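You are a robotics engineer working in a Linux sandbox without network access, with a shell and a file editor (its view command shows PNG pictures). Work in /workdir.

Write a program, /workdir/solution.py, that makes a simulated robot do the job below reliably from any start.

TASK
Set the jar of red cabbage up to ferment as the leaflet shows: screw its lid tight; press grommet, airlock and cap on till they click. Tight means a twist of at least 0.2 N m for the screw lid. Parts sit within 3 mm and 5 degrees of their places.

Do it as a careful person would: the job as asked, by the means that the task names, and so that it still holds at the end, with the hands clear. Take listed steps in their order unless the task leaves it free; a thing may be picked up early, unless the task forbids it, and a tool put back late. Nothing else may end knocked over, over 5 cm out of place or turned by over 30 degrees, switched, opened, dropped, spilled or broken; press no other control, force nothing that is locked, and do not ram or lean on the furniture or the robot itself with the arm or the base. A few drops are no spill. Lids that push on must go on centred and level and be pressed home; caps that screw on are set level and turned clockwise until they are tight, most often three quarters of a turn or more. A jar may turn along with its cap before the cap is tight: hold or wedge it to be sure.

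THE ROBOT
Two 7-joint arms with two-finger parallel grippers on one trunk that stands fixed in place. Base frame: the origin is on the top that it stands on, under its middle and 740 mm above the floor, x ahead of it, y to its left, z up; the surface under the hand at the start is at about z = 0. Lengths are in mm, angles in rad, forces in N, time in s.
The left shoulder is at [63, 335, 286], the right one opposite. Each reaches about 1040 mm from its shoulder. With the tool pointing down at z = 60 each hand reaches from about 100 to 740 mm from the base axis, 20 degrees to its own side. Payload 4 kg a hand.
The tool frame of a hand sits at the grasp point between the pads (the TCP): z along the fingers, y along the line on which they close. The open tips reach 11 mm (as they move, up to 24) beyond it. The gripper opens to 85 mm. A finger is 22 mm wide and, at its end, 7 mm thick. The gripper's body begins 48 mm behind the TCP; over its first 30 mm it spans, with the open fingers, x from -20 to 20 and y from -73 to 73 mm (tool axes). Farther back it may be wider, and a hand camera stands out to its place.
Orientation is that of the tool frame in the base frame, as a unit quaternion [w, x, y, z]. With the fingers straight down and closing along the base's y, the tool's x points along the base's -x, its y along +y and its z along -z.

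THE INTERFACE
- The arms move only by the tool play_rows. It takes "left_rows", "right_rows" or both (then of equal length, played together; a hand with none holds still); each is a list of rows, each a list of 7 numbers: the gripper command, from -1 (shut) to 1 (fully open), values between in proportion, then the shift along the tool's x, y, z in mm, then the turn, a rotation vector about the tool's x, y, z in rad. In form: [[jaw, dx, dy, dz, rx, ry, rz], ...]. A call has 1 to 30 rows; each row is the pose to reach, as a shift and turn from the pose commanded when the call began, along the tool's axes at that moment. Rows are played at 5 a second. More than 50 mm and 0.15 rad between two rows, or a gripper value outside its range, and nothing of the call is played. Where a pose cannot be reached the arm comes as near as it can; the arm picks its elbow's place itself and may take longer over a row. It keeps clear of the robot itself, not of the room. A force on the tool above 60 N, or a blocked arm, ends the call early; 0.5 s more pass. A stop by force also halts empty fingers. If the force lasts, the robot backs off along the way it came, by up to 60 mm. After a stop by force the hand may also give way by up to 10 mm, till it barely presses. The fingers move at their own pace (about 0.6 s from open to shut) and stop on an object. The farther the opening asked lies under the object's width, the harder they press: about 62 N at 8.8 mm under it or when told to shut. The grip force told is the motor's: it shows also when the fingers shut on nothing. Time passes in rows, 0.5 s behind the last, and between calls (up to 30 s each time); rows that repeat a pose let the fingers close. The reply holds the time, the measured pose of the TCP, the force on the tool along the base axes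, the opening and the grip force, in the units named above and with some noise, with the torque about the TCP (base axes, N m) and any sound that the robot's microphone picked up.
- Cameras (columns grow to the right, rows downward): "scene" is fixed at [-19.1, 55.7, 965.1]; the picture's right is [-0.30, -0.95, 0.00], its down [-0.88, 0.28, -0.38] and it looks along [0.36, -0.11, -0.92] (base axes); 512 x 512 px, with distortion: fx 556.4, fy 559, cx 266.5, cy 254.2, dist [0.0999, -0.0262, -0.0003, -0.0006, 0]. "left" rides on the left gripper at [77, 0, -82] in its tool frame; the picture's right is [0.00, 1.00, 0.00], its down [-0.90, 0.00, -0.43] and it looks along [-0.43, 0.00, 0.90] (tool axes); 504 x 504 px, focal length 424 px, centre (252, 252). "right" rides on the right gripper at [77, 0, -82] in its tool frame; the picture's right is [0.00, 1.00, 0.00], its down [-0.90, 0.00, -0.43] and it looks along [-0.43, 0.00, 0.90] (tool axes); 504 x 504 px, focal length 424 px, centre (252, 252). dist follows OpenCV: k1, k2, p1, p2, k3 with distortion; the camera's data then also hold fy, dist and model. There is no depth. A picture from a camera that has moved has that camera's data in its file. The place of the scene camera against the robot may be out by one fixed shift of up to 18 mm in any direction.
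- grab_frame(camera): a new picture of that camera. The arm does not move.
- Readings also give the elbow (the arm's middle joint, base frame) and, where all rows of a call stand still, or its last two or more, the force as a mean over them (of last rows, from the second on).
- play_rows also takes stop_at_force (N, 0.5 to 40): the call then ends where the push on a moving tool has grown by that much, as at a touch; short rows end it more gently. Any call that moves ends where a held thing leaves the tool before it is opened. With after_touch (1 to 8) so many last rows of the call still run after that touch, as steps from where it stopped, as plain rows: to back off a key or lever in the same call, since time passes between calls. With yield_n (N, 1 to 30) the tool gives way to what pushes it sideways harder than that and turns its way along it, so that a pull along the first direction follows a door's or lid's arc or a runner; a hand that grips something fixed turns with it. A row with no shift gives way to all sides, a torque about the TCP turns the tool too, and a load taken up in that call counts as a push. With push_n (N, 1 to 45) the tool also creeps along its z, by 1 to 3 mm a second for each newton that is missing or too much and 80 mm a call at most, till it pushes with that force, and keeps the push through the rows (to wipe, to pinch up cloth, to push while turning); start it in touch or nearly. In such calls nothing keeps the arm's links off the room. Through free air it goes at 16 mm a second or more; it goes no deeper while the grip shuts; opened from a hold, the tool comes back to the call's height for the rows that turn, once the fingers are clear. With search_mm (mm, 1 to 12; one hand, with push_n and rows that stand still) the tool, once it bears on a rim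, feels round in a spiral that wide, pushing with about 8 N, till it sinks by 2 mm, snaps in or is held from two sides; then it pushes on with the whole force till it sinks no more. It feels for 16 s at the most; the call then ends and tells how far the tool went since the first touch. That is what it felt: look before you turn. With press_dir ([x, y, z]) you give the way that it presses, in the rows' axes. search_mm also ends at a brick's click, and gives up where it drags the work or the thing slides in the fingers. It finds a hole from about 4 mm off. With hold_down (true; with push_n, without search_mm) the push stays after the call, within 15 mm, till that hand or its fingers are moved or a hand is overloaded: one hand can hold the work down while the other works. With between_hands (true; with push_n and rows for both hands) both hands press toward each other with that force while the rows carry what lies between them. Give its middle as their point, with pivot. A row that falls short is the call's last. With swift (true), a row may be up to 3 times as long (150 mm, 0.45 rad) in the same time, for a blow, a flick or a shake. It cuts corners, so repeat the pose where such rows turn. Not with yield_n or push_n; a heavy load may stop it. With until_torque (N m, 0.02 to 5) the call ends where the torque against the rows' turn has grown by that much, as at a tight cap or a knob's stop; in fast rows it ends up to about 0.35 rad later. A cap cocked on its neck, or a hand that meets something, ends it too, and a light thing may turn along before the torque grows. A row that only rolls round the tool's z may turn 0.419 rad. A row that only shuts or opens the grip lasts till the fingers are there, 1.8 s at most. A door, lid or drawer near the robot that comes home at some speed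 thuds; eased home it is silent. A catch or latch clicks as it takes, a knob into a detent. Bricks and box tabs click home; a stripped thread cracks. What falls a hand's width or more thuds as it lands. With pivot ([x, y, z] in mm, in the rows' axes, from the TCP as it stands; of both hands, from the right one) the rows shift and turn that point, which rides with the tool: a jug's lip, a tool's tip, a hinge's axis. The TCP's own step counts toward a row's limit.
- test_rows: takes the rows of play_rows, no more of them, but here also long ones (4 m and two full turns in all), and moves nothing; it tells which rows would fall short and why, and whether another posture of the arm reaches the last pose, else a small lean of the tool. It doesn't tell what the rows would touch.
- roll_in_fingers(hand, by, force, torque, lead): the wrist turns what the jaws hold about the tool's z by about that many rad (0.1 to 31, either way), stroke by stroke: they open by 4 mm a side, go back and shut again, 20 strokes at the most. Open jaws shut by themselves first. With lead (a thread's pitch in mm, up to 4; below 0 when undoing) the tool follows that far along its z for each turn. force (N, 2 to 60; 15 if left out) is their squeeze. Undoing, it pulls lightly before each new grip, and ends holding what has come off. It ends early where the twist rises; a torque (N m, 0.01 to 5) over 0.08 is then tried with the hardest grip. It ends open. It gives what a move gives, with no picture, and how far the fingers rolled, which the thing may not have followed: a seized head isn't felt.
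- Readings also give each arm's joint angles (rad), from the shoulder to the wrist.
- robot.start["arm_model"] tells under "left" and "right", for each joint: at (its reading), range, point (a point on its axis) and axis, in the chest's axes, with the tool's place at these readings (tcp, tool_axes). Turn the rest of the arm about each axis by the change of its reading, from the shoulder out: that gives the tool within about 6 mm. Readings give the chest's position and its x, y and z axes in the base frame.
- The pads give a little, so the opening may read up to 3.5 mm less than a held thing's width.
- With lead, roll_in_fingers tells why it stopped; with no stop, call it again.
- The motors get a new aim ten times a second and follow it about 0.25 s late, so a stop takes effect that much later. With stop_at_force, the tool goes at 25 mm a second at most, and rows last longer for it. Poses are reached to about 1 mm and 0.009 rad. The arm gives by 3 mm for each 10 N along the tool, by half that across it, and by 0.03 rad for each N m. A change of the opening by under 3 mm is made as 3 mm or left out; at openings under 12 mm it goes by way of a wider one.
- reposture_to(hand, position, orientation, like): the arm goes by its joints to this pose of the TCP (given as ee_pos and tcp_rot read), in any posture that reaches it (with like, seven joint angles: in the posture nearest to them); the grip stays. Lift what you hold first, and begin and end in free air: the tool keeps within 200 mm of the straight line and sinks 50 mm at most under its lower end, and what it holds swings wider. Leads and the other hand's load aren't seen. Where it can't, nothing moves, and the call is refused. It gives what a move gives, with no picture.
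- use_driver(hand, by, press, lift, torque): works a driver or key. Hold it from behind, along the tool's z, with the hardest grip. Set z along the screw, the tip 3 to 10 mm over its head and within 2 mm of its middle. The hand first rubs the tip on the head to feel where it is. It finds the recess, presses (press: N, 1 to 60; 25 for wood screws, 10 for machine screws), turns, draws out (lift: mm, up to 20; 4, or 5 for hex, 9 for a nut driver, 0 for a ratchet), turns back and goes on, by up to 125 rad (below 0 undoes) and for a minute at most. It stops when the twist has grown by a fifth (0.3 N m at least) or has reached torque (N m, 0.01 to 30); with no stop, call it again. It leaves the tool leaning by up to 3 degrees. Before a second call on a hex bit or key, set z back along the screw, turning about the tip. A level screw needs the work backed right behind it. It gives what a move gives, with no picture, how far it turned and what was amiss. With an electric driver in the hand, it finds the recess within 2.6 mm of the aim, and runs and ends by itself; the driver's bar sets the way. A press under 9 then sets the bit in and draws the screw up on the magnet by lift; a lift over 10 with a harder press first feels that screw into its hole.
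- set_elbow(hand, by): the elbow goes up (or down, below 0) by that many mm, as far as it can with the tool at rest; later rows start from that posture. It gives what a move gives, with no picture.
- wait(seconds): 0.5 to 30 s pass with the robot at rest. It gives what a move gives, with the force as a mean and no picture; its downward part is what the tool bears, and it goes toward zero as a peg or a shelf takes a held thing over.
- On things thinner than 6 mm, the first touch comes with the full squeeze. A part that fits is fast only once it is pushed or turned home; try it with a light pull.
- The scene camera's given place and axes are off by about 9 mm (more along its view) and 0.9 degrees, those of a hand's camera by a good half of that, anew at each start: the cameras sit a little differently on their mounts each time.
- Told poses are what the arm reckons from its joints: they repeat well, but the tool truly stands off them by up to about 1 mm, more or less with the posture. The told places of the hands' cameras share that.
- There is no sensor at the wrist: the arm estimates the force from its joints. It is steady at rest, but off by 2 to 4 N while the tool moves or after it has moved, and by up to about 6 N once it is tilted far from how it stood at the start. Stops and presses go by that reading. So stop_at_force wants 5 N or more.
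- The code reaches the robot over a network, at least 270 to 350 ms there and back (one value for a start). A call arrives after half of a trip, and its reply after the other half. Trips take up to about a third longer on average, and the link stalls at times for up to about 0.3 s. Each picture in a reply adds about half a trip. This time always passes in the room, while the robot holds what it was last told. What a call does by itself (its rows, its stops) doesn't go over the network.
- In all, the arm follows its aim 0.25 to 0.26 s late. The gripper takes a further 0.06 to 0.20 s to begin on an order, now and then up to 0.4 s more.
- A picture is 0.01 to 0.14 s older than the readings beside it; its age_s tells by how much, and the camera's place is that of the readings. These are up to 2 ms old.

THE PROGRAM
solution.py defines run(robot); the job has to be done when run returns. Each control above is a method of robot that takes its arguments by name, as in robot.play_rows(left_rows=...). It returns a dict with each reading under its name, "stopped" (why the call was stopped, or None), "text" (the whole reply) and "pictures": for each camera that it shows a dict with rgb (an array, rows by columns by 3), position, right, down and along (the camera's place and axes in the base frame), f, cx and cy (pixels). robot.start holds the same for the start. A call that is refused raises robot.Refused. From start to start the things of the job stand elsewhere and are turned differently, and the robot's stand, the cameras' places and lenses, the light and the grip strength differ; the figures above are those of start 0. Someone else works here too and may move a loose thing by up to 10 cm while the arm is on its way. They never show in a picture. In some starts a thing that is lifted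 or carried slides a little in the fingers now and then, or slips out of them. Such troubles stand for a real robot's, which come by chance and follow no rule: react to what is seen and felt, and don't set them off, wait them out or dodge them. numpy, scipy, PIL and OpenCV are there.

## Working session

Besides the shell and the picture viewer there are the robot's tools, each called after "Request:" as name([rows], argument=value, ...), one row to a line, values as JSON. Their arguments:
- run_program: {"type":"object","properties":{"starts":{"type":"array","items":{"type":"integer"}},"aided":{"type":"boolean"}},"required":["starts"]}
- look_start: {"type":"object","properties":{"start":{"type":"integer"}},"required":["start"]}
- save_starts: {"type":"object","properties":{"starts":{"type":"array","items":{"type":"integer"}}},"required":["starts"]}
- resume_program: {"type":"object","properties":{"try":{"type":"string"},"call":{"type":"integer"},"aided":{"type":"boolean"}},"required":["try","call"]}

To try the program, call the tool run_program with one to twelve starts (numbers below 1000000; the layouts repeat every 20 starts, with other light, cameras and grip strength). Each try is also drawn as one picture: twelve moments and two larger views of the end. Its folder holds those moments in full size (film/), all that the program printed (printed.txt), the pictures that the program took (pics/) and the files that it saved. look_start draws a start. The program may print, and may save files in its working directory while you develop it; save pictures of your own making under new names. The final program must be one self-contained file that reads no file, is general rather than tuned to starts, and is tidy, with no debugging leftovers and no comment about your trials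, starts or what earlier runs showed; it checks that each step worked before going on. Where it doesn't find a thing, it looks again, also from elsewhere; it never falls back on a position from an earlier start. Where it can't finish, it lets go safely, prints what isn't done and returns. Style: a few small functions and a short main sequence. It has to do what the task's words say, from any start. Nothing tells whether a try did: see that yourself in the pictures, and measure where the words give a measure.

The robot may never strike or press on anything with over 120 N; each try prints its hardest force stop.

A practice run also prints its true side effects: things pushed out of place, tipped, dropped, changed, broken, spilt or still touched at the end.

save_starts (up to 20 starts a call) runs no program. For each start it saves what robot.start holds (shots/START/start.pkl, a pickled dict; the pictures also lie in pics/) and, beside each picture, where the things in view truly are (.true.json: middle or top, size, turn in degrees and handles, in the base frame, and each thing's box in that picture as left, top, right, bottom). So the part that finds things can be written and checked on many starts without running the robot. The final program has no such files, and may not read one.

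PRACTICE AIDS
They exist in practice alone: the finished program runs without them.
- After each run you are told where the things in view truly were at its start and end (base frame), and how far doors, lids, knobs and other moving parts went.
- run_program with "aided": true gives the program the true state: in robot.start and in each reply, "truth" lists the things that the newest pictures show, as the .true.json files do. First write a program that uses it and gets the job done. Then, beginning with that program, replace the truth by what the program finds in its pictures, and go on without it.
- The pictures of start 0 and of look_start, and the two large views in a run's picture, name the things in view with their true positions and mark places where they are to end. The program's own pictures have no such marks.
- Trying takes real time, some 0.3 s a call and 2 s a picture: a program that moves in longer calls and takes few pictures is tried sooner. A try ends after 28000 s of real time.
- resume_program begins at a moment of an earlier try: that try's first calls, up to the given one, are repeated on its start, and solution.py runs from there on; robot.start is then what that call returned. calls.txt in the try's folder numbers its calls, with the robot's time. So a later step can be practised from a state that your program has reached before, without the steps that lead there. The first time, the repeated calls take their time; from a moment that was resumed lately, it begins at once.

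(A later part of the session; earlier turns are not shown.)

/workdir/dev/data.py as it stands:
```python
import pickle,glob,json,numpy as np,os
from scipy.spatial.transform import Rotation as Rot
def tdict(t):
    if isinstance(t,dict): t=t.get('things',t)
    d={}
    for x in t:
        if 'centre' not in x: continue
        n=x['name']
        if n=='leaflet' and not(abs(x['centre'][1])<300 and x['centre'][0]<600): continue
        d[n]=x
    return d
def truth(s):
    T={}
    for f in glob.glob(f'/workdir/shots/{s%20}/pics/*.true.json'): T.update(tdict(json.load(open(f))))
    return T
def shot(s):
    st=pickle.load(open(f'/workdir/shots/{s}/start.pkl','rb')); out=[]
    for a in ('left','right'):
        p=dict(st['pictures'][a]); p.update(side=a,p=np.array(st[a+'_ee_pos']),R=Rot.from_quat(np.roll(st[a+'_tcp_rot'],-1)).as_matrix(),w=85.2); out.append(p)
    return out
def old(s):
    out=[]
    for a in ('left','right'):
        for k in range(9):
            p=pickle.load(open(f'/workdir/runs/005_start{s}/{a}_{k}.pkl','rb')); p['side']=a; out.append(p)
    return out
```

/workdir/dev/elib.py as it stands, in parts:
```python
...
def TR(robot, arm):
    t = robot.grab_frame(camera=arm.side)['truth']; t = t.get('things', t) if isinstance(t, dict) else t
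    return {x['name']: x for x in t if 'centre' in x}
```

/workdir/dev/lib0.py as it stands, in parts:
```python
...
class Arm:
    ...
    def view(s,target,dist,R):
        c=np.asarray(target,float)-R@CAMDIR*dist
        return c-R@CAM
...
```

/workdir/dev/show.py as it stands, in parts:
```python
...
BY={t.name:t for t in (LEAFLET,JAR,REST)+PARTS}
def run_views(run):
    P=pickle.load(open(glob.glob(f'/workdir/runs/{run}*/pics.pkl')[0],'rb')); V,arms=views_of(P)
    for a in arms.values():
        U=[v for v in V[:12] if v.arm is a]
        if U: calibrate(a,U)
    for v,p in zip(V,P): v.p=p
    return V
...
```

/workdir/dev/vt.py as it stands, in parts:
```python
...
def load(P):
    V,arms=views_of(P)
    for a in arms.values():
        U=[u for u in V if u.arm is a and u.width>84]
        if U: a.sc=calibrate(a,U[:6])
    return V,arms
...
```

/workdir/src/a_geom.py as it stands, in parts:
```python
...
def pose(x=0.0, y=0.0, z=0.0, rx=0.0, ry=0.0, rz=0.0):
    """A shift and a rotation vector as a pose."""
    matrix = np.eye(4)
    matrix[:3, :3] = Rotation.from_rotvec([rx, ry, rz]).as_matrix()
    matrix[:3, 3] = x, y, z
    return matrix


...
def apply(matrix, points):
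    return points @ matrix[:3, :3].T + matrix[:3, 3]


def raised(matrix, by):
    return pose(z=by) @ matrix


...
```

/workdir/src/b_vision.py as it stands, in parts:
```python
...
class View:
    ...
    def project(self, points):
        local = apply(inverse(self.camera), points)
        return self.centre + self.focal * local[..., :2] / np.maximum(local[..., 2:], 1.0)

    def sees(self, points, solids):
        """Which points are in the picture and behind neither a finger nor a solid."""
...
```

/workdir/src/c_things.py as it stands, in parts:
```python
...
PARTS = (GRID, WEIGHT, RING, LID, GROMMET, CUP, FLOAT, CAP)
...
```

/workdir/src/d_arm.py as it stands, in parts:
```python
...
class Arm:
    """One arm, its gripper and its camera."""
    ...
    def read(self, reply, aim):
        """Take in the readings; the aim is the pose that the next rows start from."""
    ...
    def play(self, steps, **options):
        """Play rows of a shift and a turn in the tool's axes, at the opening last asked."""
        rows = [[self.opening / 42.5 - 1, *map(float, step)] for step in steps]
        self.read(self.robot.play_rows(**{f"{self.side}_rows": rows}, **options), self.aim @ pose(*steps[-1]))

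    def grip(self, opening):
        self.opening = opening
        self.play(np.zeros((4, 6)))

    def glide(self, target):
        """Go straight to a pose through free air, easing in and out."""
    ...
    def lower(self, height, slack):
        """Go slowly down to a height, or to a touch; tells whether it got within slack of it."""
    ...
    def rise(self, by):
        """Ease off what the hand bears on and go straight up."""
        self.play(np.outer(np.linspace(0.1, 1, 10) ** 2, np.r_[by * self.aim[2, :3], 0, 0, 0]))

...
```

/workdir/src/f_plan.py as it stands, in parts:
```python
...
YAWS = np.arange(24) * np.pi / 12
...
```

```bash
cd /workdir && cat src/g_steps.py dev/log.py
```

```text
# ---------------------------------------------------------------- the steps

def take(scene, part):
    """Pick a part up, looking twice on the way down; gives the arm that holds it."""
    arm, hold, tool = plan_grip(scene, part)
    on_part = inverse(scene.poses[part]) @ tool
    scene.make_room(arm)
    arm.swing(arm.above(tool))
    arm.opening = part.width + 14
    for rise, doubt in ((LOOK_RISE, 6), (30, 2)):
        arm.glide(raised(tool, rise))
        scene.refit(part, arm.look(), doubt)
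        tool = scene.poses[part] @ on_part
    arm.glide(raised(tool, 28))
    if not arm.lower(tool[2, 3], 2):
        raise Trouble("the fingers met something on the way down")
    arm.grip(part.width - part.squeeze)
    if not arm.holds() or abs(arm.width - part.width) > 4.5:
        arm.grip(part.width + 14)
        raise Trouble("the grip did not take")
    arm.load = inverse(hold)
    arm.glide(raised(tool, LOOK_RISE))
    return arm


def check_grip(arm):
    if not arm.holds():
        raise Trouble("it slipped out of the fingers")


def check_load(scene, arm, part):
    """Look at how a part sits in the fingers; gives the view."""
    check_grip(arm)
    view = arm.look()
    where, score = simplest(part, view.tool @ arm.load, view.tool @ pose(z=15),
                            ((0.7, 0.5, 0.7, 0, 0.002, 0), (5, 0.7, 5, 0.01, 0.08, 0.01)), [view], [])
    if score > SEEN:
        arm.load = inverse(view.tool) @ where
    scene.poses[part] = view.tool @ arm.load
    return view


def aimed(tool, load, seat):
    """The tool's pose, turned no more than need be, that has its load upright on a seat."""
    tool = pose(0, 0, 0, *np.cross((tool @ load)[:3, 2], UP)) @ tool
    return pose(*(seat - tool @ load)[:3, 3]) @ tool


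def set_on(scene, arm, part):
    """Carry a part over the jar, line it up by eye, lower it by feel and let go."""
    check_grip(arm)
    _, tool = nearest(arm.aim, approaches(arm, scene.seat(part), inverse(arm.load), part.width + 8,
                                          surroundings(scene, arm, part, *scene.stack)))
    if tool is None:
        raise Trouble("no way to the jar in this grip")
    entry = scene.top() - part.seat
    scene.make_room(arm)
    past_load = raised(scene.seat(part), entry) - tool @ pose(55, 0, 115)
    carry(scene, arm, part, pose(*past_load[:3, 3]) @ tool)
    scene.refit(part.base, check_load(scene, arm, part), 6)
    arm.glide(raised(aimed(tool, arm.load, scene.seat(part)), entry + 16))
    check_load(scene, arm, part)
    tool = aimed(tool, arm.load, scene.seat(part))
    arm.glide(raised(tool, entry + 14))
    down = arm.lower(tool[2, 3] - 3, part.proud + 5)
    check_grip(arm)
    if not down:
        raise Trouble(f"it stuck {arm.pose[2, 3] - tool[2, 3]:.0f} mm too high")
    arm.grip(part.width + 8)
    arm.load, scene.poses[part] = None, scene.seat(part)
    scene.stack.append(part)
    arm.glide(raised(arm.aim, entry + 25))


def inspect(scene, arm, part, proud):
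    """Check from the open hand that a part sits on the jar, at most so much too high; gives its pose."""
    arm.opening = 85
    arm.glide(raised(arm.aim, 20))
    seat = raised(scene.poses[part], proud / 2)
    where, score = simplest(part, seat, middle(part, seat), ((1.5, 1.5, 0.5 + proud / 2, 0, 0, 0), (5, 5, 6, 0.1, 0.1, 0)),
                            [arm.look()], scene.hiders(part), 0.2)
    off = (where - scene.poses[part])[:3, 3]
    if score < SEEN or length(off[:2]) > 4 or off[2] > proud + 2.5 or tilt(where) > 0.07:
        scene.stack.remove(part)
        scene.poses[part] = where
        if score < SEEN:
            scene.lose(part)
        raise Trouble("it does not sit right")
    return where


def come_over(scene, arm, part, yaw):
    """Bring the hand straight over a part on the jar, by eye; gives the tool's pose at the table's height."""
    tool = arm.outward(scene.seat(part)[:3, 3] + (top_of(part) + 40) * UP, yaw)
    scene.make_room(arm)
    arm.swing(arm.above(tool))
    arm.glide(tool)
    tool[:3, 3] = *apply(inspect(scene, arm, part, part.proud), top_of(part) * UP)[:2], 0
    return tool


def yielding(arm, rest):
    """A shift in the tool's axes that gives way to a sideways force."""
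    return np.clip(0.2 * (arm.force - rest)[:2], -1, 1) @ arm.pose[:2, :3]


def press(scene, arm, part):
    """Push a part home with the fingertips."""
    tool = come_over(scene, arm, part, 0.0)
    home = part.seat + top_of(part) + fingertip(part.press)
    arm.opening = part.press
    arm.glide(raised(tool, home + part.proud + 8))
    rest, clicks = arm.force, arm.clicks
    arm.lower(home - 3, 20)
    for _ in range(16):
        if arm.clicks > clicks or arm.force[2] - rest[2] > 49:
            break
        arm.play(np.outer((0.5, 1, 1), np.r_[yielding(arm, rest) + 2.2 * UP, 0, 0, 0]))
    gap = arm.pose[2, 3] - home
    arm.rise(60)
    if arm.clicks == clicks and abs(gap) > 1.5:
        raise Trouble("it did not click")


def turn_lid(arm, push):
    """One stroke clockwise, bearing down so that the jar stays put; gives how far it went and the twist."""
    rest, angle = arm.force, 0.0
    arm.grip(LID.width - 12)
    arm.play(np.zeros((8, 6)), push_n=push)
    for _ in range(8):
        before, give = arm.pose, yielding(arm, rest)
        arm.play([np.r_[give * min(1, row / 4), 0, 0, 0.06 * row] for row in range(1, 19)],
                 push_n=push, until_torque=0.4)
        angle, twist = angle + step_of(inverse(before) @ arm.pose)[5], arm.torque[2]
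        if twist > 0.5 or angle > 3:
            break
    arm.rise(0.35 * push)
    arm.grip(LID.width + 16)
    return angle, twist


def screw(scene, arm):
    """Screw the lid tight, stroke by stroke."""
    tool = raised(come_over(scene, arm, LID, 1.7), LID.seat + 32 + fingertip(LID.width))
    arm.opening = LID.width + 16
    arm.glide(raised(tool, 25))
    if not arm.lower(tool[2, 3], 3):
        raise Trouble("the fingers met something on the way down")
    for stroke in range(6):
        angle, twist = turn_lid(arm, 38 if stroke else 12)
        if twist > 0.5:
            return arm.rise(50)
        arm.play(np.linspace(0, (0, 0, 0, 0, 0, -angle), 13)[1:])
        arm.glide(tool)
    raise Trouble("it did not come tight")


def fit_part(scene, part):
    """Carry on with a part from where it is now: in the open, in a hand or on the jar."""
    arm = next((arm for arm in scene.arms if arm.load is not None), None)
    scene.find(LEAFLET, JAR, part)
    if part not in scene.stack:
        arm = arm or take(scene, part)
        set_on(scene, arm, part)
    arm = arm or scene.arms[int(scene.poses[JAR][1, 3] > 0)]
    if part is LID:
        screw(scene, arm)
    elif part.press is not None:
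        press(scene, arm, part)
    inspect(scene, arm, part, 0)


def recover(scene, part):
    """Lift the hands clear, and forget a part that has fallen."""
    for arm in scene.arms:
        if arm.pose[2, 3] < TRAVEL_HEIGHT - 60:
            arm.rise(60)
        if arm.load is not None and not arm.holds():
            arm.load = None
            scene.lose(part)


def run(robot):
    scene = Scene(robot)
    for part in PARTS:
        for _ in range(4):
            try:
                fit_part(scene, part)
                break
            except (Trouble, robot.Refused) as trouble:
                print(f"{part.name}: {trouble}")
                recover(scene, part)
        else:
            return print("Not done from this on:", part.name)
    for arm in scene.arms:
        arm.park()


# ================================================================ DEV ONLY
import pickle, time, traceback
np.set_printoptions(suppress=True, precision=1, linewidth=200)
_L = open('log.txt', 'w'); _PICS = []; _S = {'T': {}, 'n': 0, 'clock': 0, 'scene': None}
def _log(*a): print('%3d %5.0f' % (_S['n'], _S['clock']), *a, file=_L, flush=True)
_TN={'leaflet':'leaflet','drying rest':'drying rest','jar':'jar of red cabbage','press grid':'press grid','weight':'stoneware weight','sealing ring':'sealing ring','screw lid':'screw lid','grommet':'grommet','airlock cup':'airlock cup','float':'float','airlock cap':'airlock cap'}
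_MID={'leaflet':(96.5,0,133),'drying rest':(-65,0,17),'jar':(0,0,70),'press grid':(0,0,15.5),'weight':(0,0,12.5),'sealing ring':(0,0,3.2),'screw lid':(0,0,22),'grommet':(0,0,9),'airlock cup':(0,0,35.5),'float':(0,0,17),'airlock cap':(0,0,7.5)}
_THINGS = (LEAFLET, JAR, REST) + PARTS
def _err(th, W):
    t = _S['T'].get(_TN[th.name])
    return (apply(W, np.array(_MID[th.name], float)) - t['centre'], 'true', t['centre'], 'tilt', t['tilt']) if t else ('?',)
class _Robot:
    def __init__(s, r): s.r = r; s.start = r.start; s.Refused = r.Refused
    def __getattr__(s, name):
        f = getattr(s.r, name)
        def call(**k):
            _S['n'] += 1
            try: rep = f(**k)
            except s.r.Refused as e:
                _log('  REFUSED', name, str(e)[:200]); raise
            _S['clock'] = rep.get('clock', _S['clock'])
            if name == 'grab_frame':
                t = rep.get('truth') or []
                t = t.get('things', t) if isinstance(t, dict) else t
                _S['T'] = {x['name']: x for x in t if 'centre' in x and not (x['name'] == 'leaflet' and not (abs(x['centre'][1]) < 300 and x['centre'][0] < 600))}
                A = [a for a in _S['scene'].arms if a.side == k['camera']][0]
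                p = dict(rep['pictures'][A.side]); p.update(side=A.side, p=A.pose[:3, 3], R=A.pose[:3, :3], w=float(A.width), truth=t, n=_S['n'], load=A.load,
                                                           poses={t.name: w.copy() for t, w in _S['scene'].poses.items()}, stack=[t.name for t in _S['scene'].stack])
                _PICS.append(p)
            else:
                h = k.get('hand') or ('left' if 'left_rows' in k else 'right')
                o = {a: b for a, b in k.items() if a in ('push_n', 'stop_at_force', 'search_mm')}
                x = {a: b for a, b in rep.items() if not a.startswith(('left', 'right', 'chest')) and a not in ('text', 'clock', 'truth', 'pictures', 'stopped')}
                _log('   .', name[:4], h[0], np.array(rep[h + '_ee_pos']), 'F', np.array(rep[h + '_contact_force']), 'Tz', rep[h + '_ft_torque'][2], 'w', rep[h + '_gripper_width'],
                     'q', np.array(rep[h + '_joint angles'])[[2, 6]], ','.join(a[:4] for a in o), rep.get('heard', ''), (rep['stopped'] or '').split('): ')[-1][:(150 if 'search_mm' in k else 36)])
            return rep
        return call
_fit = fit
def fit(shape, where, frame, spread, views, hiders, rounds=12):
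    r = _fit(shape, where, frame, spread, views, hiders, rounds)
    th = [t for t in _THINGS if t.shape is shape]
    if rounds == 15: _S['two'] = _S.get('two', '') + '/%d' % (100 * r[1])
    if len(views) > 1: _S['sc'] = _S.get('sc', '') + ' %d' % (100 * r[1])
    if th and len(views) == 1 and rounds == 12: _note(th, where, frame, spread, r)
    return r
_simplest = simplest
def simplest(thing, where, frame, spreads, views, hiders, *m):
    _S['two'] = ''
    r = _simplest(thing, where, frame, spreads, views, hiders, *m)
    if len(views) == 1: _note([thing], where, frame, spreads, r)
    _S.pop('two', '')
    return r
def _note(th, where, frame, spread, r):
    if 1:
        _log('fit', 'pic%d' % (len(_PICS) - 1), th[0].name, '%.2f' % r[1] + _S.pop('two', ''), 'moved', (r[0] - where)[:3, 3], 'tilt %.1f' % np.degrees(tilt(r[0])), 'err', *_err(th[0], r[0]))
        _PICS[-1].setdefault('fits', []).append((th[0].name, where, frame, spread, r[0], r[1]))
def _wrap(name, owner=None):
    f = getattr(owner, name) if owner else globals()[name]
    def g(*a, **k):
        _log('>>', name, *[getattr(x, 'name', getattr(x, 'side', '')) for x in a])
        try: r = f(*a, **k)
        except Trouble as e:
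            _log('!!', name, e); raise
        if isinstance(r, float): _log('<<', name, '%.1f' % r)
        return r
    if owner: setattr(owner, name, g)
    else: globals()[name] = g
for _n in ('take', 'set_on', 'screw', 'press', 'inspect', 'put_aside'):
    if _n in globals(): _wrap(_n)
_wrap('survey', Scene)
_search = Scene.search
def _s(self, th, views, *a):
    r = _search(self, th, views, *a); W = self.poses.get(th); _log('search', th.name, None if W is None else (apply(W, np.array(_MID[th.name], float)), round(float(np.degrees(tilt(W))))), _S.pop('sc', ''))
Scene.search = _s
_init = Scene.__init__
def _i(self, robot): _init(self, robot); _S['scene'] = self
Scene.__init__ = _i
_run = run
def run(robot):
    try: _run(_Robot(robot))
    except Exception: _log(traceback.format_exc()); print(traceback.format_exc()[-600:])
    finally: pickle.dump(_PICS, open('pics.pkl', 'wb'))
```

```bash
cd /workdir && cat dev/lg.sh dev/show.py dev/elib.py dev/exp.sh dev/e20.py; ls runs; dev/lg.sh 024 72 100 190
```

```text
#!/bin/sh
# lg.sh RUN from to : full log between call numbers;  lg.sh RUN : summary
f=$(ls -d /workdir/runs/$1*)/log.txt
if [ -z "$2" ]; then grep -v '    \. ' $f | grep -v -e ' >> inspect' | cut -c1-130; else awk -v a=$2 -v b=$3 '$1>=a && $1<=b' $f | cut -c1-${4:-150}; fi
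"""show.py RUN pic[,pic..] [crop] : pictures with the fits drawn"""
exec(open('/workdir/dev/vt.py').read())
BY={t.name:t for t in (LEAFLET,JAR,REST)+PARTS}
def run_views(run):
    P=pickle.load(open(glob.glob(f'/workdir/runs/{run}*/pics.pkl')[0],'rb')); V,arms=views_of(P)
    for a in arms.values():
        U=[v for v in V[:12] if v.arm is a]
        if U: calibrate(a,U)
    for v,p in zip(V,P): v.p=p
    return V
if __name__=='__main__':
    V=run_views(sys.argv[1]); crop=float(sys.argv[3]) if len(sys.argv)>3 else None; ims=[]; idx=[int(i) for i in sys.argv[2].split(',')]
    for i in idx:
        v=V[i]; it=[(BY[f[0]].shape,f[4],[]) for f in v.p.get('fits',[])]
        ims.append(draw(v,it,crop,3) if it else v.rgb)
    n=len(ims); cols=min(n,3) if n!=4 else 2; sheet(ims,'/workdir/tmp/m.png',cols,{1:700,2:500,3:400}[cols],idx)

import pickle
np.set_printoptions(suppress=True, precision=1, linewidth=200)
def TR(robot, arm):
    t = robot.grab_frame(camera=arm.side)['truth']; t = t.get('things', t) if isinstance(t, dict) else t
    return {x['name']: x for x in t if 'centre' in x}
#!/bin/sh
cd /workdir; cat src/[a-g]_*.py dev/elib.py $1 > solution.py
def run(robot):
    L, R = Arm(robot, 'left'), Arm(robot, 'right'); L.park(); A = R
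    c = np.array([186., 112, 19]); R.glide(raised(R.aim, 10))
    for ask, tips in ((0, -1), (3.5, -1), (2, -1), (3.5, -4), (0, -4), (3.5, -1), (3.5, 1.5), (0, -1)):
        tool = pointing(c + [-36, 0, -3 + tips + fingertip(5)], np.pi / 2)
        A.opening = 19
        if A.pose[2, 3] > 200: A.swing(A.above(tool))
        A.glide(raised(tool, 28)); A.lower(tool[2, 3], 2); A.grip(ask); A.grip(ask); out = []
        for d in ((0, 0, 30), (0, 0, 150), (-40, 60, 100), (0, 0, 250), (0, -40, 120), (0, 0, 20)):
            A.glide(pose(*d) @ tool); t = TR(robot, A).get('sealing ring')
            out.append('%s t%d w%.1f' % (np.round(t['centre'] - A.pose[:3, 3]).astype(int), t['tilt'], A.width) if t else 'gone')
            if A.width < ask + 0.8: break
        print(ask, tips, ' | '.join(out))
        if A.width < ask + 0.8:
            A.grip(85); A.glide(raised(tool, 250)); t = TR(robot, A)['sealing ring']; c = np.array(t['centre']); print(' fell to', c, t['tilt'])
            if c[2] < 18 or t['tilt'] % 180 > 2: return
        else:
            A.lower(tool[2, 3], 2); A.grip(19); A.glide(raised(tool, 60)); c = np.array(TR(robot, A)['sealing ring']['centre'])
002_start2
003_start2
004_start2
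005_start0
005_start19
005_start9
006_start0
007_start0
008_start0
009_start0
010_start0
011_start0
012_start0
013_start0
014_start0
015_start0
016_start0
018_start0
019_start1
020_start1
021_start1
022_start0
023_start2
024_start2
 72   209    . play l [327.1  17.2 340.1] F [ 1.3  1.2 -1. ] Tz 0.01 w 85.1 q [ 0.  -1.9]   
 73   215    . repo l [279.9 599.9 379.7] F [ 1.3  0.7 -1.1] Tz -0.11 w 85.1 q [0. 0.]   
 74   222    . repo r [224.9 149.9 340.1] F [-2.7 -1.3 -2.4] Tz -0.06 w 85.1 q [-0.   0.3]   
 75   224    . play r [225.  149.9 124.9] F [-3.3 -1.1 -3.2] Tz 0.03 w 18.9 q [-0.   0.3]   
 76   224 fit pic22 sealing ring 0.64 moved [-0.2 -0.2  0. ] tilt 0.0 err [ 0.4 -0.1  0.2] true [260.0, 150.0, 19.0] tilt 0
 77   227    . play r [224.1 150.   65.1] F [-2.6  0.6 -1. ] Tz 0.13 w 18.9 q [-0.   0.3]   
 78   227 fit pic23 sealing ring 0.67 moved [ 0.1 -0.1  0. ] tilt 0.0 err [ 0.5 -0.2  0.2] true [260.0, 150.0, 19.0] tilt 0
 79   229    . play r [225.1 150.1  62.4] F [-0.7  0.4 -1. ] Tz -0.02 w 18.9 q [-0.   0.3]   
 80   232    . play r [224.4 150.   35. ] F [ 0.1  1.1 -2.1] Tz 0.03 w 18.9 q [-0.   0.3] stop  
 81   233    . play r [224.3 149.7  34.7] F [ 0.2  1.4 -1.7] Tz 0.0 w 5.6 q [-0.   0.3]   
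 82   235    . play r [224.5 150.1 125.2] F [-2.1 -1.1 -4.1] Tz -0.02 w 5.6 q [-0.   0.3]   
 82   235 >> set_on  right sealing ring
 83   238    . play r [224.5 149.9 254.1] F [ 0.   0.1 -2.2] Tz -0.01 w 5.6 q [-0.   0.3]   
 84   240    . play r [326.5 -39.4 254.6] F [-3.5  1.2 -3.1] Tz -0.08 w 5.6 q [0.  0.8]   
 85   240 fit pic24 sealing ring 0.74/73/78 moved [-0.2 -0.1  0.8] tilt 0.0 err [0.8 0.5 0.2] true [362.0, -40.0, 239.0] tilt 0
 85   240 fit pic24 jar 0.42 moved [-1.5 -0.7  0. ] tilt 0.0 err [0.1 0.5 0. ] true [325.0, 14.0, 70.0] tilt 0
 86   243    . play r [289.1  15.  173.2] F [-1.7 -0.6 -0.2] Tz 0.1 w 5.6 q [-0.   0.6]   
 87   243 fit pic25 sealing ring 0.68/68/72 moved [ 0.  -0.1 -0. ] tilt 0.0 err [ 0.6 -0.7  0. ] true [325.0, 15.0, 158.0] tilt 0
 88   245    . play r [289.4  14.8 171.2] F [-1.2 -0.5 -0.9] Tz -0.02 w 5.6 q [-0.   0.6]   
 89   247    . play r [289.6  14.7 163.9] F [-3.8 -1.5 -0.6] Tz -0.04 w 5.6 q [-0.   0.6] stop  the force on the tool changed by as 
 90   249    . play r [289.6  14.7 163.9] F [-3.2 -0.6 -1.5] Tz -0.01 w 12.8 q [-0.   0.6]   
 91   250    . play r [289.   14.6 194.1] F [-2.8 -1.4 -0.9] Tz 0.01 w 12.8 q [-0.   0.6]   
 91   250 >> inspect  right sealing ring 
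 92   252    . play r [288.9  15.2 214.3] F [-1.   0.1 -0.9] Tz 0.05 w 85.1 q [-0.   0.6]   
 93   252 fit pic26 sealing ring 0.34/33/40 moved [-0.4  2.7 -1.2] tilt 0.0 err [-40.2   1.2 -76. ] true [365.0, 16.0, 212.0] tilt 0
 93   252 >> take  screw lid
 94   255    . play r [288.6  14.3 340.3] F [-1.  -0.7 -1.7] Tz 0.03 w 85.1 q [-0.   0.6]   
 95   261    . repo r [ 279.4 -600.3  380.4] F [ 0.8 -0.9 -2.4] Tz -0.04 w 85.1 q [0.1 0. ]   
 96   271    . repo l [ 106.  -133.   340.6] F [ 0.3  0.8 -1.6] Tz 0.02 w 85.1 q [-0.  -2.5]  thud 
 97   274    . play l [ 105.8 -132.9  140.2] F [-0.5  0.6 -1.4] Tz -0.01 w 54.4 q [-0.  -2.5]   
 98   274 fit pic27 screw lid 0.74 moved [-0.1  0.3  0. ] tilt 0.0 err [1.3 0.4 0. ] true [104.0, -133.0, 22.0] tilt 0
 99   276    . play l [ 104.8 -131.9   79.8] F [0.  0.4 0.3] Tz -0.08 w 54.4 q [-0.  -2.5]   
100   276 fit pic28 screw lid 0.69 moved [-0.2 -0.2  0. ] tilt 0.0 err [1.1 0.1 0. ] true [104.0, -133.0, 22.0] tilt 0
```

```bash
cd /workdir && python dev/show.py 024 25,26 && python - <<'E'
import pickle,glob
P=pickle.load(open('runs/024_start2/pics.pkl','rb'))
for i in (22,24,25,26):
    t=P[i]['truth']
    for x in t:
        if x['name']=='sealing ring': print(i,x)
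E
```

```text
22 {'name': 'sealing ring', 'centre': [260.0, 150.0, 19.0], 'size': [77.0, 77.0, 6.0], 'yaw': -90.0, 'tilt': 0, 'foot_top_z': [16.0, 23.0]}
24 {'name': 'sealing ring', 'centre': [362.0, -40.0, 239.0], 'size': [77.0, 77.0, 6.0], 'yaw': -90.0, 'tilt': 0, 'foot_top_z': [236.0, 242.0]}
25 {'name': 'sealing ring', 'centre': [325.0, 15.0, 158.0], 'size': [77.0, 77.0, 6.0], 'yaw': -90.0, 'tilt': 0, 'foot_top_z': [155.0, 161.0]}
26 {'name': 'sealing ring', 'centre': [365.0, 16.0, 212.0], 'size': [77.0, 77.0, 6.0], 'yaw': -89.0, 'tilt': 0, 'foot_top_z': [209.0, 215.0]}
```

View /workdir/tmp/m.png

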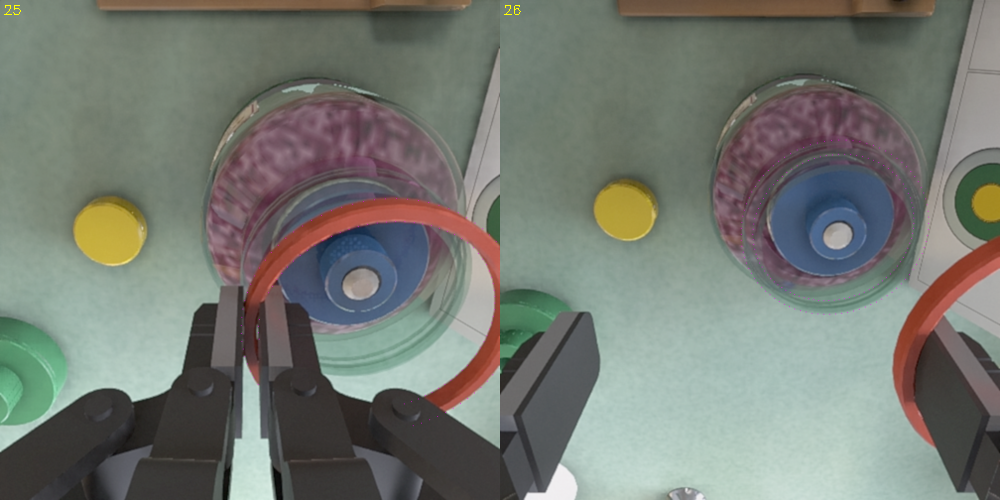

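```bash
cd /workdir && cat runs/021*/printed.txt | cut -c1-260; echo; cat runs/022*/printed.txt | cut -c1-260; cat runs/006_start0/calls.txt | tail -5; sed -n 40,48p runs/006_start0/calls.txt; cat runs/009_start0/printed.txt | tail -20 | cut -c1-200
```

```text
0 -1 [ 36   1 -20] t0 w5.7 | [ 35   1 -20] t0 w5.7 | [ 35   1 -19] t0 w5.7 | [ 35   1 -20] t0 w5.7 | [ 35   1 -20] t0 w5.7 | [ 35   1 -19] t0 w5.7
3.5 -1 [  27    3 -116] t0 w4.2
 fell to [258. 103.  19.] 0
2 -1 [ 31   2 -50] t0 w1.9
 fell to [253. 105.  19.] 0
3.5 -4 [ 35   1 -16] t0 w5.7 | [ 35   0 -16] t0 w5.7 | [ 35   1 -17] t0 w5.7 | [ 35   0 -13] t0 w5.7 | [ 35   2 -13] t0 w5.7 | [ 36   2 -13] t0 w5.7
0 -4 [ 36   1 -16] t0 w5.7 | [ 35   0 -16] t0 w5.7 | [ 35   1 -16] t0 w5.7 | [ 36   1 -16] t0 w5.7 | [36  1 -8] t0 w5.3 | [35  1 -8] t0 w5.3
3.5 -1 [ 35   1 -21] t0 w5.7 | [ 35   1 -20] t0 w5.7 | [ 35   0 -20] t0 w5.7 | [ 35   1 -20] t0 w5.7 | [ 35   1 -17] t1 w5.7 | [ 35   0 -17] t1 w5.7
3.5 1.5 [ 29   3 -54] t10 w3.0
 fell to [248. 111.  18.] 10

0 -1 [ 36   0 -19] t0 w5.7 | [ 36   0 -19] t0 w5.7 | [ 36   0 -19] t1 w5.7 | [ 36   0 -20] t1 w5.7 | [ 36   0 -19] t1 w5.7 | [ 36   0 -19] t1 w5.7
3.5 -1 [ 36   0 -20] t0 w6.0 | [ 37   0 -20] t0 w6.0 | [ 36   0 -20] t0 w6.0 | [ 36   0 -20] t0 w6.0 | [ 36   1 -20] t0 w6.0 | [ 36   0 -20] t0 w6.0
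2 -1 [ 36   0 -20] t0 w6.0 | [ 36   0 -20] t0 w6.0 | [ 36   0 -19] t0 w6.0 | [ 36   0 -19] t0 w6.0 | [ 36   0 -19] t0 w6.0 | [ 36   0 -20] t0 w6.0
3.5 -4 [ 36   0 -17] t0 w5.7 | [ 36   0 -17] t0 w5.7 | [ 37   0 -17] t0 w5.7 | [ 36   0 -16] t0 w5.7 | [ 36   0 -16] t0 w5.7 | [ 37   0 -17] t0 w5.7
0 -4 [ 36   0 -17] t0 w5.7 | [ 36   0 -17] t0 w5.7 | [ 36   0 -16] t0 w5.7 | [ 36   0 -17] t0 w5.7 | [ 36   0 -17] t0 w5.7 | [ 36   0 -16] t0 w5.7
3.5 -1 [ 36   1 -20] t0 w6.0 | [ 37   0 -20] t0 w6.0 | [ 36   0 -20] t0 w6.0 | [ 36   1 -19] t0 w6.0 | [ 36   0 -19] t0 w6.0 | [ 36   0 -19] t0 w6.0
3.5 1.5 [ 36   0 -21] t0 w6.0 | [ 36   0 -22] t0 w6.0 | [ 36   0 -21] t0 w6.0 | [ 36   0 -22] t0 w6.0 | [ 36   0 -22] t0 w6.0 | [ 37   0 -22] t0 w6.0
0 -1 [ 36   1 -20] t0 w5.7 | [ 36   0 -20] t0 w5.7 | [ 36   0 -19] t0 w5.7 | [ 36   0 -20] t0 w5.7 | [ 36   1 -20] t0 w5.7 | [ 36   0 -20] t0 w5.7
44 78.4 s reposture_to
45 80.3 s play_rows
46 80.7 s grab_frame
47 82.6 s play_rows
48 83.0 s grab_frame
40 67.4 s play_rows
41 67.8 s grab_frame
42 68.5 s grab_frame
43 70.1 s play_rows
44 78.4 s reposture_to
45 80.3 s play_rows
46 80.7 s grab_frame
47 82.6 s play_rows
48 83.0 s grab_frame
grip p [150.  111.7  41.7] F [ 0.5  2.7 -0.5] Tz 0.26 w 5.7 gf 59.5  
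   true sealing ring [185.0, 111.0, 20.0] yaw -91.0 tilt 0 [16.0, 23.0]
   true sealing ring [185.0, 112.0, 52.0] yaw -91.0 tilt 0 [48.0, 55.0]
   true sealing ring [267.0, -102.0, 160.0] yaw -91.0 tilt 0 [157.0, 164.0]
down p [ 232.2 -101.9  164.1] F [0.4 3.3 0.8] Tz 0.11 w 5.7 gf 59.5 stopped in row 12 (left hand): the force on the tool changed by as muc 
   true sealing ring [267.0, -102.0, 142.0] yaw -91.0 tilt 0 [139.0, 146.0]
open p [ 232.2 -102.   164. ] F [ 0.4  3.  -0.3] Tz 0.04 w 14.1 gf 0.1  
   true sealing ring [267.0, -102.0, 137.0] yaw -91.0 tilt 0 [134.0, 141.0]
   true jar of red cabbage [268.0, -102.0, 70.0] yaw -90.0 tilt 0 [0.0, 140.0]
```

```bash
cd /workdir && python - <<'E'
import pickle,glob,cv2,numpy as np
P=pickle.load(open('runs/024_start2/pics.pkl','rb'))
a=P[25]['rgb'][260:440,170:350]; b=P[26]['rgb'][280:460,324:504]
im=np.hstack([cv2.resize(x,None,fx=3.5,fy=3.5,interpolation=cv2.INTER_CUBIC) for x in (a,b)])
cv2.imwrite('tmp/m.png',im[...,::-1])
E
```

```text
(no output)
```

View /workdir/tmp/m.png

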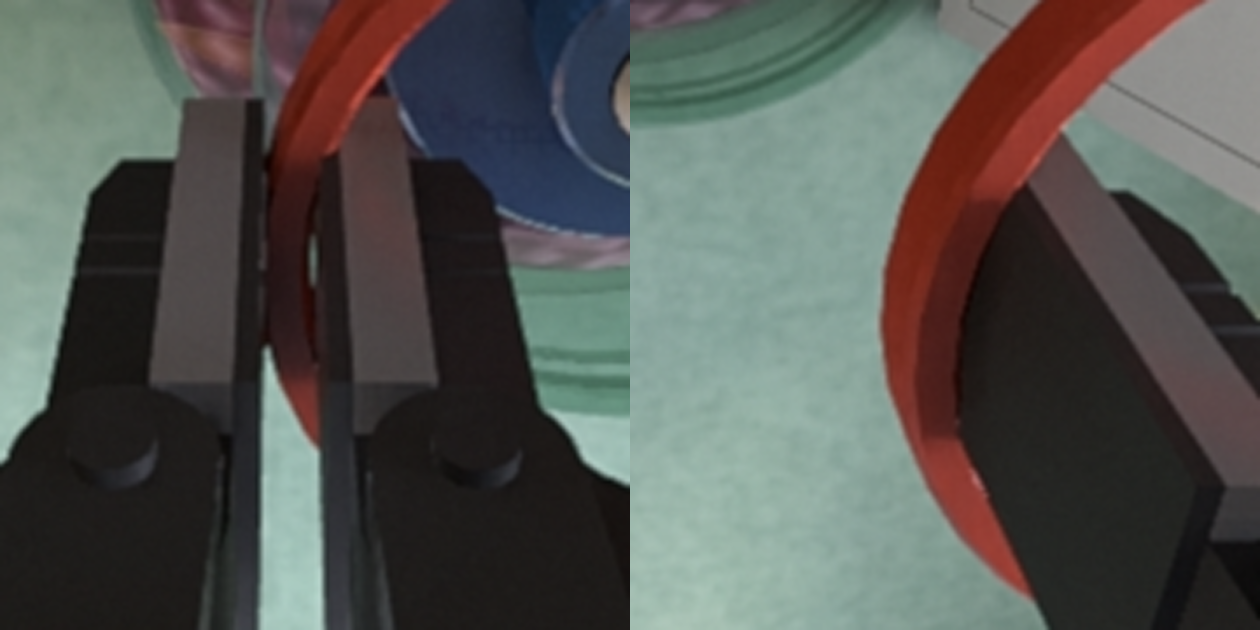

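```bash
cd /workdir && cat > dev/e21.py <<'E'
def run(robot):
    A = Arm(robot, 'right'); A.opening = 0
    def rep(s):
        T = TR(robot, A); t = T.get('sealing ring'); print(s, A.pose[:3, 3], 'F', A.force, 'w', A.width, t and (t['centre'], t['tilt'], t['yaw'], t['foot_top_z']), T['jar of red cabbage']['centre'])
    rep('start')
    A.rise(1.5); A.grip(13); rep('open13')
    robot.wait(seconds=3); rep('wait')
    A.play([(0, 0, 0, 0, 0, a) for a in (0.12, 0, -0.12, 0, 0)]); rep('twist')
    A.play([(0, 0, z, 0, 0, 0) for z in (-8, -8, 0, 0)]); rep('bob')
    A.play([(0, 0, z, 0, 0, 0) for z in np.linspace(0.5, 8, 16)], stop_at_force=6); rep('down')
    A.play([(0, 0, 0, 0, 0, a) for a in (0.12, 0, -0.12, 0, 0)]); rep('twist')
    A.rise(30); rep('up')
E
dev/exp.sh dev/e21.py
```

```text
(no output)
```

Request:
resume_program(try="runs/024_start2", call=89, aided=true)

```text
start 2: the program ran to its end; ended at 272 s after 16 calls; force stops 0; side effects: none; picture: runs/025_start2/film.png
truly, at the start (base frame, mm): jar of red cabbage middle [325.0, 14.0, 70.0], turned -111.0 degrees; press grid middle [445.0, -201.0, 16.0], turned 171.0 degrees; stoneware weight middle [285.0, -226.0, 13.0], turned 79.0 degrees; sealing ring middle [260.0, 150.0, 19.0], turned -90.0 degrees; float middle [166.0, 223.0, 17.0], turned -128.0 degrees; screw lid middle [104.0, -133.0, 22.0], turned -109.0 degrees; grommet middle [370.0, 123.0, 36.0], turned -90.0 degrees; airlock cup middle [249.0, 238.0, 18.0], turned -10.0 degrees; airlock cap middle [200.0, -19.0, 8.0], turned -127.0 degrees; leaflet middle [521.0, 122.0, 133.0], turned -92.0 degrees; drying rest middle [305.0, 150.0, 17.0], turned -90.0 degrees; leaflet middle [721.0, 180.0, 133.0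], turned 90.0 degrees; new burr middle [220.0, -360.0, 41.0], turned -90.0 degrees
truly, at the end (base frame, mm): jar of red cabbage middle [325.0, 14.0, 70.0], turned -111.0 degrees; press grid middle [326.0, 15.0, 121.0], turned 170.0 degrees; stoneware weight middle [327.0, 16.0, 122.0], turned 76.0 degrees; sealing ring middle [326.0, 15.0, 141.0], turned -88.0 degrees; float middle [166.0, 223.0, 17.0], turned -128.0 degrees; screw lid middle [104.0, -133.0, 22.0], turned -109.0 degrees; grommet middle [370.0, 123.0, 36.0], turned -90.0 degrees; airlock cup middle [249.0, 238.0, 18.0], turned -10.0 degrees; airlock cap middle [200.0, -19.0, 8.0], turned -127.0 degrees; drying rest middle [305.0, 150.0, 17.0], turned -90.0 degrees; leaflet middle [521.0, 122.0, 133.0], turned -92.0 degrees; new burr middle [220.0, -360.0, 41.0], turned -90.0 degrees
start [289.7  14.7 163.9] F [-3.8 -1.5 -0.6] w 5.6 ([325.0, 15.0, 149.0], 0, -90.0, [145.0, 152.0]) [325.0, 14.0, 70.0]
open13 [289.6  15.  166. ] F [-2.4 -2.5 -2.8] w 12.8 ([329.0, 15.0, 150.0], 0, -89.0, [147.0, 154.0]) [325.0, 14.0, 70.0]
wait [289.6  15.  166. ] F [-2.4 -2.5 -2.8] w 12.8 ([329.0, 15.0, 150.0], 1, -89.0, [146.0, 154.0]) [325.0, 14.0, 70.0]
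twist [289.6  15.  165.9] F [-3.  -0.9 -2.7] w 12.8 ([330.0, 15.0, 150.0], 1, -89.0, [146.0, 154.0]) [325.0, 14.0, 70.0]
bob [289.7  15.  165.7] F [-2.   0.7 -1.6] w 12.8 ([330.0, 15.0, 150.0], 1, -89.0, [146.0, 153.0]) [325.0, 14.0, 70.0]
down [289.6  14.4 157.6] F [-1.6 -2.6 -1.5] w 12.8 ([329.0, 15.0, 142.0], 3, -89.0, [137.0, 148.0]) [325.0, 14.0, 70.0]
twist [289.6  14.6 157.9] F [-0.7  0.  -1.5] w 12.8 ([326.0, 15.0, 141.0], 5, -88.0, [133.0, 148.0]) [325.0, 14.0, 70.0]
up [289.6  14.3 187.4] F [-1.4 -0.3 -2.7] w 12.8 ([326.0, 15.0, 141.0], 5, -88.0, [133.0, 148.0]) [325.0, 14.0, 70.0]
```

```bash
cd /workdir && cat > dev/e22.py <<'E'
def run(robot):
    A = Arm(robot, 'right'); A.opening = 13
    def rep(s):
        T = TR(robot, A); t = T.get('sealing ring'); print(s, A.pose[:3, 3], 'F', A.force, 'w', A.width, t and (t['centre'], t['tilt'], t['yaw'], t['foot_top_z']), T['jar of red cabbage']['centre'])
    tool = A.aim.copy(); tool[:3, 3] = 325.3, 14.4, 0
    A.opening = 85; A.glide(raised(tool, 190)); rep('over')
    A.lower(145, 2); rep('down')
    for o in (80, 77, 74):
        A.grip(o); rep('shut%d' % o)
    A.grip(85); rep('open')
    A.play([(0, 0, 0, 0, 0, a) for a in np.linspace(0, 1.57, 12)[1:]]); A.grip(76); rep('shut')
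    A.grip(85); rep('open')
    A.rise(50); rep('up')
E
dev/exp.sh dev/e22.py; tail -3 runs/025_start2/calls.txt
```

```text
103 268.0 s grab_frame
104 270.9 s play_rows
105 271.3 s grab_frame
```

Request:
resume_program(try="runs/025_start2", call=104, aided=true)

```text
start 2: the program ran to its end; ended at 297 s after 19 calls; force stops 0; side effects: none; picture: runs/026_start2/film.png
truly, at the start (base frame, mm): jar of red cabbage middle [325.0, 14.0, 70.0], turned -111.0 degrees; press grid middle [445.0, -201.0, 16.0], turned 171.0 degrees; stoneware weight middle [285.0, -226.0, 13.0], turned 79.0 degrees; sealing ring middle [260.0, 150.0, 19.0], turned -90.0 degrees; float middle [166.0, 223.0, 17.0], turned -128.0 degrees; screw lid middle [104.0, -133.0, 22.0], turned -109.0 degrees; grommet middle [370.0, 123.0, 36.0], turned -90.0 degrees; airlock cup middle [249.0, 238.0, 18.0], turned -10.0 degrees; airlock cap middle [200.0, -19.0, 8.0], turned -127.0 degrees; leaflet middle [521.0, 122.0, 133.0], turned -92.0 degrees; drying rest middle [305.0, 150.0, 17.0], turned -90.0 degrees; leaflet middle [721.0, 180.0, 133.0], turned 90.0 degrees; new burr middle [220.0, -360.0, 41.0], turned -90.0 degrees
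truly, at the end (base frame, mm): jar of red cabbage middle [325.0, 14.0, 70.0], turned -111.0 degrees; press grid middle [326.0, 15.0, 121.0], turned 170.0 degrees; stoneware weight middle [327.0, 16.0, 122.0], turned 76.0 degrees; sealing ring middle [325.0, 14.0, 137.0], turned -88.0 degrees; float middle [166.0, 223.0, 17.0], turned -128.0 degrees; screw lid middle [104.0, -133.0, 22.0], turned -109.0 degrees; grommet middle [370.0, 123.0, 36.0], turned -90.0 degrees; airlock cup middle [249.0, 238.0, 18.0], turned -10.0 degrees; airlock cap middle [200.0, -19.0, 8.0], turned -127.0 degrees; drying rest middle [305.0, 150.0, 17.0], turned -90.0 degrees; leaflet middle [521.0, 122.0, 133.0], turned -92.0 degrees; new burr middle [220.0, -360.0, 41.0], turned -90.0 degrees
over [324.9  14.8 190.2] F [-0.8  0.7 -1.5] w 85.1 ([326.0, 15.0, 141.0], 5, -88.0, [133.0, 148.0]) [325.0, 14.0, 70.0]
down [324.8  14.9 145.1] F [-1.7 -0.9 -1.5] w 85.1 ([326.0, 15.0, 141.0], 5, -88.0, [133.0, 148.0]) [325.0, 14.0, 70.0]
shut80 [324.8  15.  145.5] F [-1.8 -1.1 -1.4] w 80.3 ([326.0, 15.0, 141.0], 5, -88.0, [133.0, 148.0]) [325.0, 14.0, 70.0]
shut77 [324.6  15.  145.5] F [-3.1 -0.9 -2. ] w 77.6 ([325.0, 14.0, 137.0], 0, -88.0, [134.0, 141.0]) [325.0, 14.0, 70.0]
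shut74 [324.4  15.  145.6] F [-4.9 -1.9 -1.9] w 76.8 ([325.0, 14.0, 137.0], 0, -88.0, [134.0, 141.0]) [325.0, 14.0, 70.0]
open [325.5  14.7 145.5] F [-2.3 -1.3 -1.6] w 85.1 ([325.0, 14.0, 137.0], 0, -88.0, [134.0, 141.0]) [325.0, 14.0, 70.0]
shut [324.7  14.4 145.3] F [-2.7 -1.3 -2.7] w 76.8 ([325.0, 14.0, 137.0], 0, -88.0, [134.0, 141.0]) [325.0, 14.0, 70.0]
open [324.7  14.4 145.3] F [-2.1 -0.1 -3.3] w 84.8 ([325.0, 14.0, 137.0], 0, -88.0, [134.0, 141.0]) [325.0, 14.0, 70.0]
up [325.6  14.5 196. ] F [-2.6  0.  -1.7] w 84.8 ([325.0, 14.0, 137.0], 0, -88.0, [134.0, 141.0]) [325.0, 14.0, 70.0]
```

```bash
cd /workdir
cat dev/vt.py; cat > tmp/u6.py <<'E'
exec(open('/workdir/dev/show.py').read().split("if __name__")[0])
def tint(thing, where, view, hiders):
    radius, _, high = thing.shape.cylinders[0]
    points = apply(where, np.array([apply(pose(rz=yaw), np.array([radius - 2.4, 0, high])) for yaw in YAWS]))
    pixels = np.int32(view.project(points[view.sees(points, hiders)]).round())
    return thing.colour(view.shades)[pixels[:, 1], pixels[:, 0]].mean(), len(pixels)
for run in ('019','020','023','024'):
    V=run_views(run)
    for i,v in enumerate(V):
        for f in v.p.get('fits',[]):
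            th=BY[f[0]]
            if th in PARTS: print(run,i,f[0][:6],'%.2f'%f[5],'%.2f %d'%tint(th,f[4],v,[]),end=' | ')
    print()
E
python tmp/u6.py 2>&1 | cut -c1-3000
```

```text
import sys,time; sys.path.insert(0,'/workdir/dev')
from data import *; from sheet import *
for f in ('a_geom','b_vision','c_things','d_arm','e_scene'): exec(open(f'/workdir/src/{f}.py').read())
np.set_printoptions(suppress=True,precision=2,linewidth=160)
NOM=np.eye(4); a=np.arcsin(0.4305); NOM[:3]=np.column_stack([[0,1,0],[-np.cos(a),0,-np.sin(a)],[-np.sin(a),0,np.cos(a)],[77,0,-81.5]])
class FakeArm:
    def __init__(s): s.told_mount=NOM.copy(); s.mount=NOM.copy()
def views_of(P,arms=None):
    arms=arms or {'left':FakeArm(),'right':FakeArm()}; V=[]
    for p in P:
        A=arms[p['side']]; A.width=float(p['w']); A.pose=np.eye(4); A.pose[:3,:3]=p['R']; A.pose[:3,3]=p['p']
        v=View(A,p); v.rgb=p['rgb']; v.width=A.width; v.truth=tdict(p['truth']) if p.get('truth') else {}; V.append(v)
    return V,arms
def draw(view,items,crop=None,k=3,gamma=0.7):
    im=(255*(view.rgb/255)**gamma).astype(np.uint8); im=cv2.resize(im,None,fx=k,fy=k,interpolation=cv2.INTER_CUBIC); allp=[]
    for shape,where,hid in items:
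        px=trace(shape,where,where,view,hid)[0]; allp.append(px)
        for q in px: cv2.circle(im,tuple(np.round((q+0.5)*k-0.5).astype(int)),1,(255,0,255) if k<5 else (255,255,0),-1)
    allp=np.vstack(allp)
    if crop and len(allp):
        c=(allp.min(0)+allp.max(0))/2*k; h=int((allp.max(0)-allp.min(0)).max()/2*k*crop)+10
        im=cv2.getRectSubPix(im,(2*h,2*h),(float(c[0]),float(c[1])))
    return im
def load(P):
    V,arms=views_of(P)
    for a in arms.values():
        U=[u for u in V if u.arm is a and u.width>84]
        if U: a.sc=calibrate(a,U[:6])
    return V,arms
TN={'leaflet':'leaflet','drying rest':'drying rest','jar':'jar of red cabbage','press grid':'press grid','weight':'stoneware weight','sealing ring':'sealing ring','screw lid':'screw lid','grommet':'grommet','airlock cup':'airlock cup','float':'float','airlock cap':'airlock cap'}
MID={'leaflet':(96.5,0,133),'drying rest':(-65,0,17),'jar':(0,0,70),'press grid':(0,0,15.5),'weight':(0,0,12.5),'sealing ring':(0,0,3.2),'screw lid':(0,0,22),'grommet':(0,0,9),'airlock cup':(0,0,35.5),'float':(0,0,17),'airlock cap':(0,0,7.5)}
def err(thing,W,T): return apply(W,np.array(MID[thing.name],float))-T[TN[thing.name]]['centre'] if TN[thing.name] in T else np.full(3,np.nan)
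Traceback (most recent call last):
  File "/workdir/tmp/u6.py", line 12, in <module>
    if th in PARTS: print(run,i,f[0][:6],'%.2f'%f[5],'%.2f %d'%tint(th,f[4],v,[]),end=' | ')
                                                               ~~~~^^^^^^^^^^^^^^
  File "/workdir/tmp/u6.py", line 4, in tint
    points = apply(where, np.array([apply(pose(rz=yaw), np.array([radius - 2.4, 0, high])) for yaw in YAWS]))
                                                                                                      ^^^^
NameError: name 'YAWS' is not defined
```

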